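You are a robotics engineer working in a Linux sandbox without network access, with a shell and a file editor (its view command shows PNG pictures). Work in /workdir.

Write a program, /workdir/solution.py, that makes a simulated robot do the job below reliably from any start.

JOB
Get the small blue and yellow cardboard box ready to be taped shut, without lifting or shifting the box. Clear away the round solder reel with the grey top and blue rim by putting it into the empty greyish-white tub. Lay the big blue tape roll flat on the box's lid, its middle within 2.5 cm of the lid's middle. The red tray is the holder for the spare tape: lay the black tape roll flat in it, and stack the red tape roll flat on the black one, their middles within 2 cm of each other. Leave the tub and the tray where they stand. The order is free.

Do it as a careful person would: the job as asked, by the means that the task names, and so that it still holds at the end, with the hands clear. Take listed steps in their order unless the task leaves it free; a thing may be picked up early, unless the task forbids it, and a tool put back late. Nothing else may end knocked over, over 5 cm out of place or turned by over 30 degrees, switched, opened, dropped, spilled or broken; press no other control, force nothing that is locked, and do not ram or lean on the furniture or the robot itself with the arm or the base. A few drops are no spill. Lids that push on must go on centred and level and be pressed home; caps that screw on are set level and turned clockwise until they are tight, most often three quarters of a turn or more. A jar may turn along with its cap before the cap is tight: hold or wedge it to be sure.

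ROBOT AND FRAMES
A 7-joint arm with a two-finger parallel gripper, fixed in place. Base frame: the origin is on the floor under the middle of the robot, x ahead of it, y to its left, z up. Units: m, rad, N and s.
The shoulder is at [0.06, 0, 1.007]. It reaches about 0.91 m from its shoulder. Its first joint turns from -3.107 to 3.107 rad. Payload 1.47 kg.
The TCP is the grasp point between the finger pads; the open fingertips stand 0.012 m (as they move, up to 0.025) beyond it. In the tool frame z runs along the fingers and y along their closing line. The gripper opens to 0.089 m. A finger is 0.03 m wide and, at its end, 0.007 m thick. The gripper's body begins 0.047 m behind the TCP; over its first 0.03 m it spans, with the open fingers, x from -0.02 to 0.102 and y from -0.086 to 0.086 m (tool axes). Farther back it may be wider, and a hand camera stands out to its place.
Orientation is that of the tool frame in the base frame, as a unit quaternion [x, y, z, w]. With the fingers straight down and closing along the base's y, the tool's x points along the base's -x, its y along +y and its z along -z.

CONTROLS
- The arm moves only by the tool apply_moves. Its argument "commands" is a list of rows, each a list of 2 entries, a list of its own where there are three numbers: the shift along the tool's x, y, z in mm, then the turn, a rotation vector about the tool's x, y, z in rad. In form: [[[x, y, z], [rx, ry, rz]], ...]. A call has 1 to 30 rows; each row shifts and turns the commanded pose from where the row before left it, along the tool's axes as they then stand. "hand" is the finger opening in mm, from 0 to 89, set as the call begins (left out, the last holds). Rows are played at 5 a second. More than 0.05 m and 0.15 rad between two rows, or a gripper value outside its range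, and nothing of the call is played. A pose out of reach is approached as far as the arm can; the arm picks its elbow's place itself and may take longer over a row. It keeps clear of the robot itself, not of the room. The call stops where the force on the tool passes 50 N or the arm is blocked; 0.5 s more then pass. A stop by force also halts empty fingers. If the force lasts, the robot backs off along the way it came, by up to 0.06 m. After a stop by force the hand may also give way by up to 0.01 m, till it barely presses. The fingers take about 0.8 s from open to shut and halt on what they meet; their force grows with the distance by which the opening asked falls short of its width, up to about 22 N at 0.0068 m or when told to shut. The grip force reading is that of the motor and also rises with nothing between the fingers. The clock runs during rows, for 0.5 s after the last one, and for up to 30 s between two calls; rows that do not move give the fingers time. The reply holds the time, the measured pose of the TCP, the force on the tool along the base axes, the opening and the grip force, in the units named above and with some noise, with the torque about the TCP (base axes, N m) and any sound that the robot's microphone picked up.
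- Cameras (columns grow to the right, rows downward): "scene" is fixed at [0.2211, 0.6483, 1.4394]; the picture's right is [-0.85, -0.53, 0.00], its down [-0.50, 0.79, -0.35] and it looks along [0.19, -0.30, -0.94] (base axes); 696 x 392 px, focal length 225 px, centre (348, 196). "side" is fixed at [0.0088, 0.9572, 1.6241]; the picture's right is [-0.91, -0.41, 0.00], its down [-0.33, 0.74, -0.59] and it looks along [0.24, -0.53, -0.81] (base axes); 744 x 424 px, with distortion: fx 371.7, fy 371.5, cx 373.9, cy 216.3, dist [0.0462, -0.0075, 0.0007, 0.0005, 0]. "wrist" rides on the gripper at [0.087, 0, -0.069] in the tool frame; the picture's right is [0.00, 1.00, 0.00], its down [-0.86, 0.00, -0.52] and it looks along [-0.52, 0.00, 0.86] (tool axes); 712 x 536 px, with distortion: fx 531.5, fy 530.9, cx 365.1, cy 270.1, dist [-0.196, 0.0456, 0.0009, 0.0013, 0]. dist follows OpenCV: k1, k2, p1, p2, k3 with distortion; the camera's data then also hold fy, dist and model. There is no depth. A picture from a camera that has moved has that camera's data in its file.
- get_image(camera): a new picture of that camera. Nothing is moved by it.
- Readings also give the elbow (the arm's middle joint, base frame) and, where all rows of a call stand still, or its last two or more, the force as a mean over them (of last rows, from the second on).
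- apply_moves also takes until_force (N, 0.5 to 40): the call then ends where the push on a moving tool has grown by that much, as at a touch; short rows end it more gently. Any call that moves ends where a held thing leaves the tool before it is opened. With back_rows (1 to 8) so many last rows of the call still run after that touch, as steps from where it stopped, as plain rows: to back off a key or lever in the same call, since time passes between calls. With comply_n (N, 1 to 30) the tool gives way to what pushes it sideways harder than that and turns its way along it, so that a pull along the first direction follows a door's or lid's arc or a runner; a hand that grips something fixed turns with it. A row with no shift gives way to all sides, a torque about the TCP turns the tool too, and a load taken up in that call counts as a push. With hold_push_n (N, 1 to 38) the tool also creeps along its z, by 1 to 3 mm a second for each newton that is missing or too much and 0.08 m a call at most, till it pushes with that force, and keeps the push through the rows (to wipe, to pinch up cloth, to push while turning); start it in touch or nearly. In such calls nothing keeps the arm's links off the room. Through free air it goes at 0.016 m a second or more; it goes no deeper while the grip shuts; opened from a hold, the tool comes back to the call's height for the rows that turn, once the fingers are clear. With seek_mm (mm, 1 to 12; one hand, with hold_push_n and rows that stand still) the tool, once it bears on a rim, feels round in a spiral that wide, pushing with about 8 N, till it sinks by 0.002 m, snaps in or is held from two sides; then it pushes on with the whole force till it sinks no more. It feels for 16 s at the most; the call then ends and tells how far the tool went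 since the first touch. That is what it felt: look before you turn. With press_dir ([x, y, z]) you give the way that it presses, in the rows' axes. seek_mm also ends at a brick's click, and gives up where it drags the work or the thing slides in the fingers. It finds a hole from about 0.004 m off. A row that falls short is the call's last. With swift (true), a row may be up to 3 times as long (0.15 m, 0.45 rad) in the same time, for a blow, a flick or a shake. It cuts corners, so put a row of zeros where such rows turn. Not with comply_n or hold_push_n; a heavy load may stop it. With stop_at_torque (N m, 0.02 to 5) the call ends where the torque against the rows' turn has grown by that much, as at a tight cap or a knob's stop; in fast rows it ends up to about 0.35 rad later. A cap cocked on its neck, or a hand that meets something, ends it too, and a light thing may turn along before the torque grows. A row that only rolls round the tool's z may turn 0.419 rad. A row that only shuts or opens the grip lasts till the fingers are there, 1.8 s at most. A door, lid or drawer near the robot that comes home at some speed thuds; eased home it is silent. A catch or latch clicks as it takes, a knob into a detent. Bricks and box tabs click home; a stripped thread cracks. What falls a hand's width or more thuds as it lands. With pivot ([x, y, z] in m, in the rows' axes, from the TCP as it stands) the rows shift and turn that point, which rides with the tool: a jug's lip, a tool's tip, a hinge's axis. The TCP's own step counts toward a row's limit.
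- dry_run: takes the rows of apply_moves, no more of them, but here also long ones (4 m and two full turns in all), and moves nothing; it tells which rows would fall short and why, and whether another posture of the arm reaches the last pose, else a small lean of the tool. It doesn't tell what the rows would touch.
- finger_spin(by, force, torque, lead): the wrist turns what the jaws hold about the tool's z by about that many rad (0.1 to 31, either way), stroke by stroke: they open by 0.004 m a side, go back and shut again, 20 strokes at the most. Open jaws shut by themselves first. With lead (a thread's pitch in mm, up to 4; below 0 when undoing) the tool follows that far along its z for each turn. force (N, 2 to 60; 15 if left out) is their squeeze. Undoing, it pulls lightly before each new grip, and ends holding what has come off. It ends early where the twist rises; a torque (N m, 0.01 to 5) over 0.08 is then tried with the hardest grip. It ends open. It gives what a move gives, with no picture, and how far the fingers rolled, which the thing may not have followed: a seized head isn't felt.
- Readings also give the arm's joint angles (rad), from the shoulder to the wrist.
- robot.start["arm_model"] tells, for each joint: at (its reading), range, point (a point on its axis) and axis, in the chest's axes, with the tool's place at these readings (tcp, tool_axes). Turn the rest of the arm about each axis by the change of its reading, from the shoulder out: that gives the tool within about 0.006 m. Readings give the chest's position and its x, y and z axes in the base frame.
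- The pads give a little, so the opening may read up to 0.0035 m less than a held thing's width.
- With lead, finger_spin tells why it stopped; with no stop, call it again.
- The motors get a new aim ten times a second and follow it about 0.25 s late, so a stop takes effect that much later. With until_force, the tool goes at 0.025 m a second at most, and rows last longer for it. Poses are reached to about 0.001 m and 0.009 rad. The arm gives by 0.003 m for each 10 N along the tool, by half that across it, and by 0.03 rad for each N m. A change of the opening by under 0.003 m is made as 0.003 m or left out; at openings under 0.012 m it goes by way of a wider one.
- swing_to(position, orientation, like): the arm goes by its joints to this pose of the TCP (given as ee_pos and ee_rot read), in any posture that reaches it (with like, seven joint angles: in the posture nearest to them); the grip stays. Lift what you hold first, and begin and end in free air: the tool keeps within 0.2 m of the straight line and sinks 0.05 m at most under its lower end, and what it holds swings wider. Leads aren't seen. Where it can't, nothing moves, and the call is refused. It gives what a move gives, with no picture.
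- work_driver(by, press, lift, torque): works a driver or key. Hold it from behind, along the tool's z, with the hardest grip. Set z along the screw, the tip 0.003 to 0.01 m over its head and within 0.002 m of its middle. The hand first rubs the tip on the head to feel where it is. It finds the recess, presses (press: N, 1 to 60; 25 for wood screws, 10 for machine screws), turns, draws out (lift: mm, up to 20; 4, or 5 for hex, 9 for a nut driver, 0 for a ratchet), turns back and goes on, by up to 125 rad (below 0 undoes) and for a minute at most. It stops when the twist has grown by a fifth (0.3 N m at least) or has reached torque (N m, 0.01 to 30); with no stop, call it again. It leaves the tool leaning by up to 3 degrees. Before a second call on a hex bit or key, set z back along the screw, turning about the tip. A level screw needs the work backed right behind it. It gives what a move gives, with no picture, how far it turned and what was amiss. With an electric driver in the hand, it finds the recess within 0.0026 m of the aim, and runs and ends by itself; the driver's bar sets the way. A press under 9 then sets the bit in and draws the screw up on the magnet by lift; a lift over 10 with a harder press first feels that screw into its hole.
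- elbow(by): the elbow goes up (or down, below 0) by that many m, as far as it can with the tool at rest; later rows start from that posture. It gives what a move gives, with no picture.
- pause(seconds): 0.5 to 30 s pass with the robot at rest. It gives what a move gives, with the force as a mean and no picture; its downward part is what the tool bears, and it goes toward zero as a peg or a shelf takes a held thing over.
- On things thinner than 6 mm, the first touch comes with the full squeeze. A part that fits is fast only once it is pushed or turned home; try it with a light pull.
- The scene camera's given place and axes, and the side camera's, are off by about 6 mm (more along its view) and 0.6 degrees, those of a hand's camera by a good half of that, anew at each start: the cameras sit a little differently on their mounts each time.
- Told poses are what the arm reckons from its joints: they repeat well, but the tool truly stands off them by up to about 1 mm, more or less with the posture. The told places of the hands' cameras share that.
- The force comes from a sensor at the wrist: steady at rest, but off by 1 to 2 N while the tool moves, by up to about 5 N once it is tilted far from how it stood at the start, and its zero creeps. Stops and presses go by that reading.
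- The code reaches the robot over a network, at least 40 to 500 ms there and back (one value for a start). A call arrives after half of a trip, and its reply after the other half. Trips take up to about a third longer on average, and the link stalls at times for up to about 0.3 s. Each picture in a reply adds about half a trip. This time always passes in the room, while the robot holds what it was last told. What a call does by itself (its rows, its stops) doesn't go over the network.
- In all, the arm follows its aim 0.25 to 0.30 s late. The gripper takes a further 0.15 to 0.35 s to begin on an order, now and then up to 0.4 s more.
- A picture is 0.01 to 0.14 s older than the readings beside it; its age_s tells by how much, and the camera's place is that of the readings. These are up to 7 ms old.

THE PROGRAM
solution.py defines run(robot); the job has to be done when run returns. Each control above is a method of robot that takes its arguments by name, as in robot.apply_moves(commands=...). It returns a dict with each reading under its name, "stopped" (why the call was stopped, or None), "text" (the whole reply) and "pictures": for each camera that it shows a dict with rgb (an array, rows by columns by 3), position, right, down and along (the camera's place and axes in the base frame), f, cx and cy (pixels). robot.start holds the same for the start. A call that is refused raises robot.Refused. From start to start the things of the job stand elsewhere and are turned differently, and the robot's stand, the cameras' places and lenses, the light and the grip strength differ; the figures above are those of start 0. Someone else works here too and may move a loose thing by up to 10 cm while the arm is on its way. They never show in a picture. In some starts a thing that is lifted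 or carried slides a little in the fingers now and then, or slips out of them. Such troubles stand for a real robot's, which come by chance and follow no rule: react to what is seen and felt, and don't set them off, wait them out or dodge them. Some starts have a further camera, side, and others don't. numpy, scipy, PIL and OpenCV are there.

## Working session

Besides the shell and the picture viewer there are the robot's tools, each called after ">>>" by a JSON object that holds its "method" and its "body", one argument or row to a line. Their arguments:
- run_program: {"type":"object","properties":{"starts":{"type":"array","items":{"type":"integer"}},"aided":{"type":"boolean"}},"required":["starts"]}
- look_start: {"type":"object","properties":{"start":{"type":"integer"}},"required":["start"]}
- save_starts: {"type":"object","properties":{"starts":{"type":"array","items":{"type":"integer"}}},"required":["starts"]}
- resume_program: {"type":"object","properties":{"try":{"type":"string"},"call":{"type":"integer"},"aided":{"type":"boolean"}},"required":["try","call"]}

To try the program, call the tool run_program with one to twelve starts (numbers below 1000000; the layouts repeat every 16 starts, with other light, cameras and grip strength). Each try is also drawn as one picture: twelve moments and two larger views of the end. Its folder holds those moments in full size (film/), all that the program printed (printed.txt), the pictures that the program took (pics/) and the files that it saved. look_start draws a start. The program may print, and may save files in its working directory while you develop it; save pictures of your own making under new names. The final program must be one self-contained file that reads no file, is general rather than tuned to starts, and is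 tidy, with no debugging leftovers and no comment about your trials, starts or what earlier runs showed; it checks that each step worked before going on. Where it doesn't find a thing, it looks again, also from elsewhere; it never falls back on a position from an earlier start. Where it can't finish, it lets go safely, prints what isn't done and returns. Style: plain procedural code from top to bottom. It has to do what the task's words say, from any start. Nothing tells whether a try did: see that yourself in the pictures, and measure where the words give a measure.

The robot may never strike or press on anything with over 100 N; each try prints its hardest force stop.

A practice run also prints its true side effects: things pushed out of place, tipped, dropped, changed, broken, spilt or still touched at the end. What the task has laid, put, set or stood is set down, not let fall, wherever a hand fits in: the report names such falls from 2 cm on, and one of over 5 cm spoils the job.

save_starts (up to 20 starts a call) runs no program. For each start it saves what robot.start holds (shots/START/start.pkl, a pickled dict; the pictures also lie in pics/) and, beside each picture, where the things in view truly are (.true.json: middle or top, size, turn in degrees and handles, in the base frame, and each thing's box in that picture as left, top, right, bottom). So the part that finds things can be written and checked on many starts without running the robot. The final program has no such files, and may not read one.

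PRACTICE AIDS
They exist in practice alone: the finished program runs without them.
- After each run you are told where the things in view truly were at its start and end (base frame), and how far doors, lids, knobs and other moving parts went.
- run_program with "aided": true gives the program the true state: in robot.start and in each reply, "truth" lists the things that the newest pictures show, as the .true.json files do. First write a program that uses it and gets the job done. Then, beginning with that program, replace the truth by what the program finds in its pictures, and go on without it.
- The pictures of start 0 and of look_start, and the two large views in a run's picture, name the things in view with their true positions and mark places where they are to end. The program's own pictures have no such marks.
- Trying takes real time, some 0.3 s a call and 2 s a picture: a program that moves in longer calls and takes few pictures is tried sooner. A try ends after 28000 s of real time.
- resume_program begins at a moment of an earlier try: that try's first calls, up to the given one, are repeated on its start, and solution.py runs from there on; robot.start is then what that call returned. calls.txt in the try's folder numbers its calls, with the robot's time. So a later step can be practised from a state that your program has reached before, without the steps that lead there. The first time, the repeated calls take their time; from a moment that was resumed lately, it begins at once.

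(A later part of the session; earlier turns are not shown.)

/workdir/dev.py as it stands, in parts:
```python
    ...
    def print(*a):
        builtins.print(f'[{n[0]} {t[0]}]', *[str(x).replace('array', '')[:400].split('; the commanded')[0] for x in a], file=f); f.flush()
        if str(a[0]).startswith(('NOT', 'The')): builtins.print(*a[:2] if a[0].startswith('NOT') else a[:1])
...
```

View /workdir/runs/024_start124/film.png

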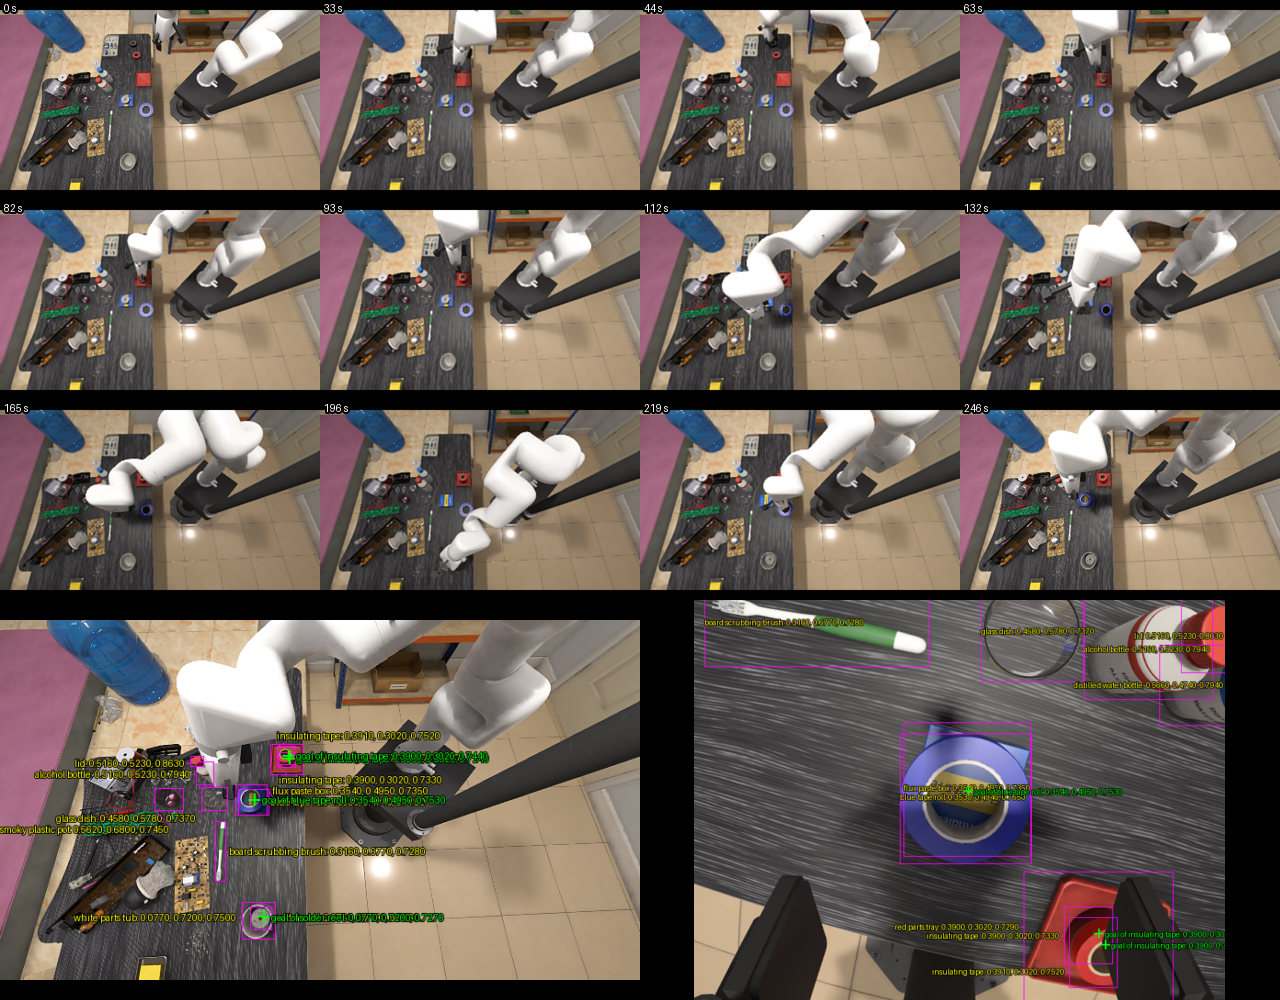

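View /workdir/tmp/ends.png

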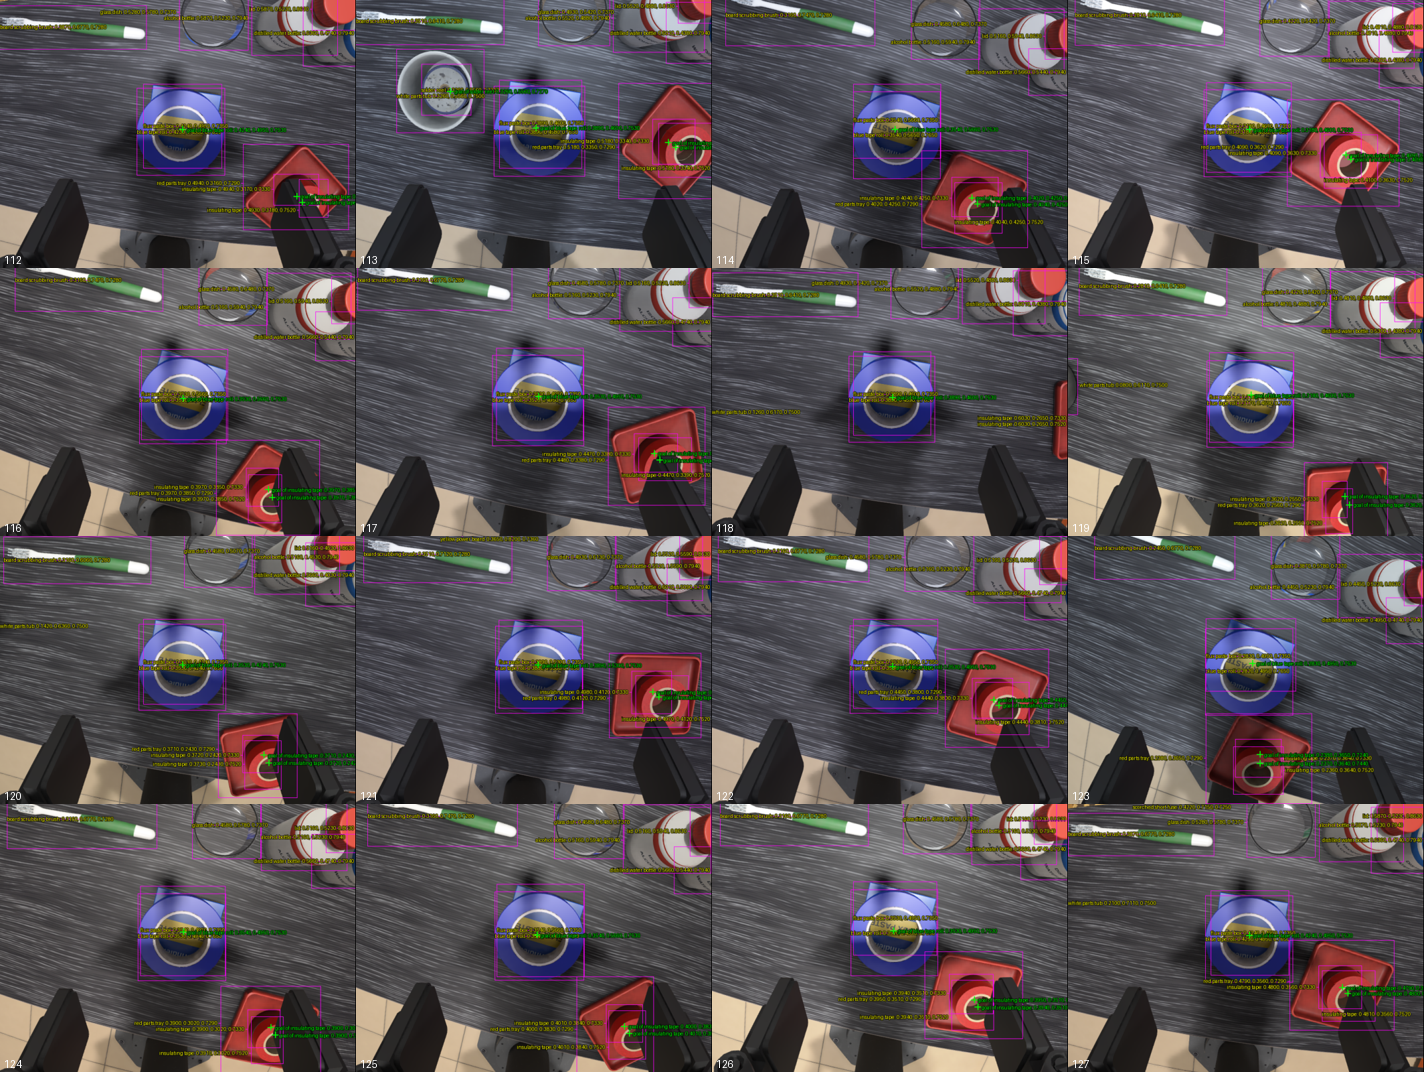

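```bash
cd /workdir && python - <<'E'
import glob,os
from PIL import Image, ImageDraw
rows=['023_start118','023_start117','023_start121','023_start123','024_start127']
W,H,N=142,107,11
M=Image.new('RGB',(N*W,len(rows)*2*H))
for r,d in enumerate(rows):
    ps=sorted(glob.glob(f'runs/{d}/pics/*wrist*.png')+glob.glob(f'runs/{d}/pics/*wrist*.jpg'))
    calls=[l.split()[0] for l in open(f'runs/{d}/calls.txt') if 'get_image' in l]
    print(d,len(ps),' '.join(calls))
    ps=ps[-(len(calls)-5):][:2*N]
    for i,p in enumerate(ps):
        im=Image.open(p).convert('RGB').resize((W,H)); ImageDraw.Draw(im).text((2,2),d[-3:]+' '+os.path.basename(p)[:3],fill='yellow')
        M.paste(im,(i%N*W,(2*r+i//N)*H))
M.save('tmp/extra.png')
E
```

```text
023_start118 25 4 6 8 10 12 17 20 25 34 39 42 47 56 61 64 69 78 83 86 91 100 102 104 106
023_start117 26 4 6 8 10 12 17 20 26 35 40 46 49 54 63 68 71 76 85 90 93 98 107 109 111 113
023_start121 28 3 5 7 9 11 16 19 24 29 32 37 46 51 54 59 68 73 76 81 90 95 98 103 112 114 116 118
023_start123 28 4 6 8 10 12 17 20 26 35 40 43 49 58 63 66 71 81 86 89 94 99 102 107 116 118 120 122
024_start127 28 4 6 8 11 13 18 21 26 35 40 43 48 57 62 65 70 79 84 87 94 99 102 107 116 118 120 122
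```

View /workdir/tmp/extra.png

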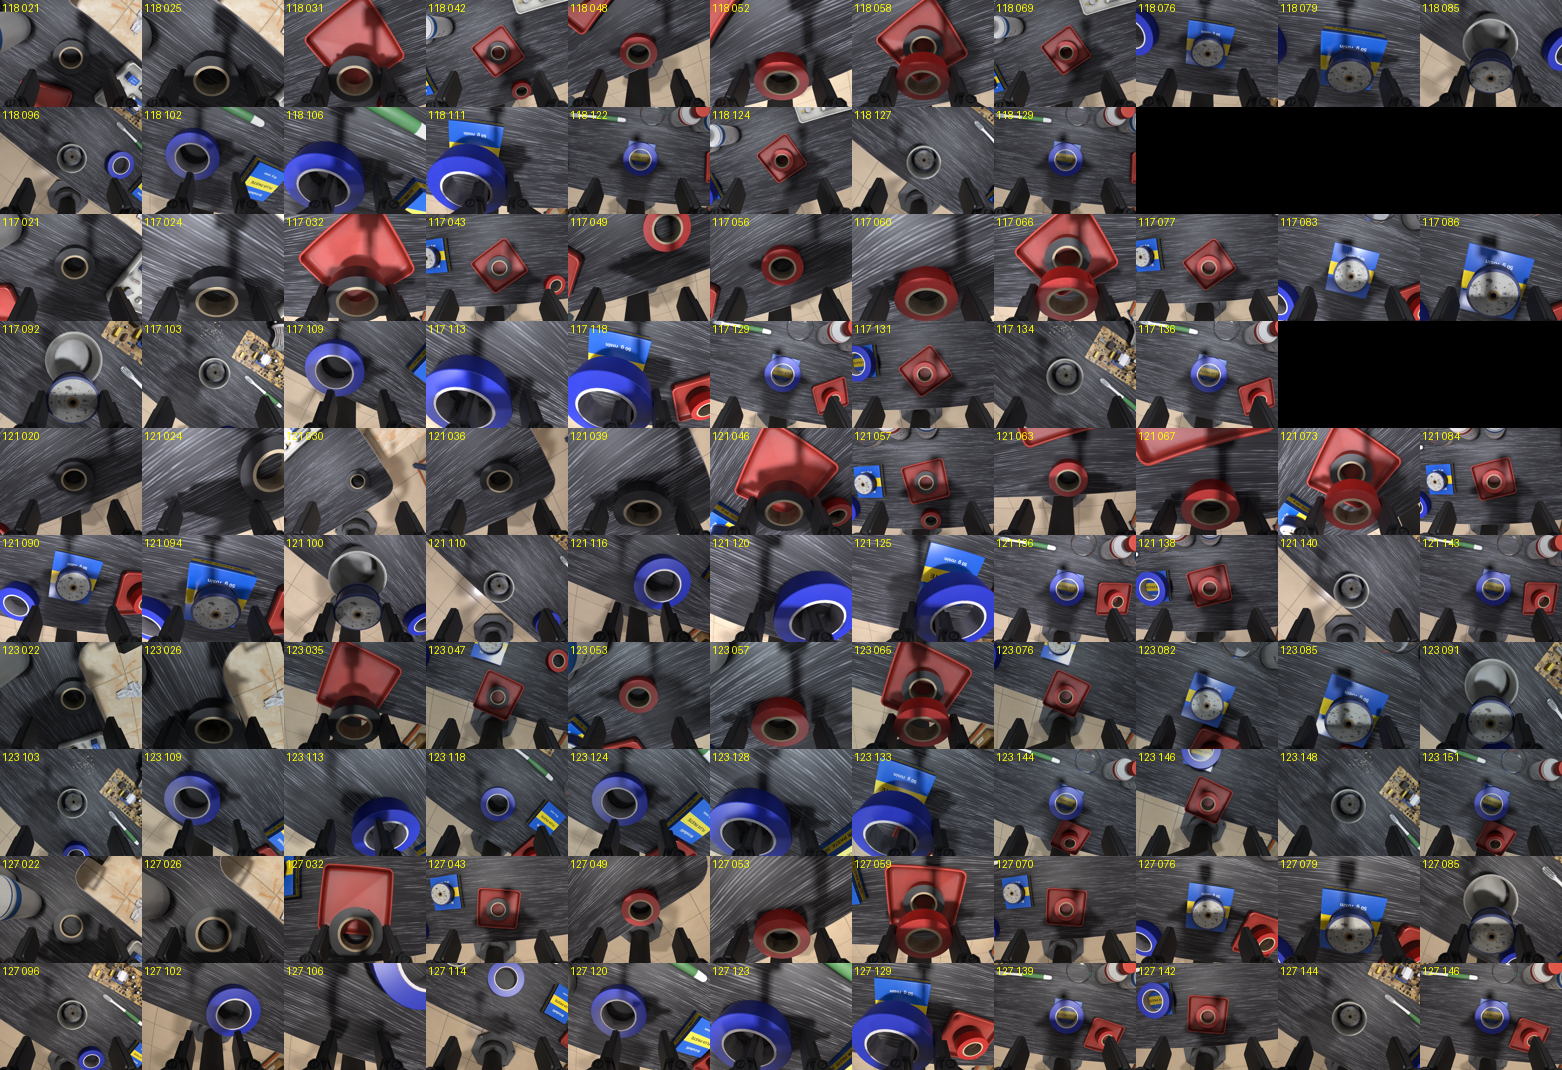

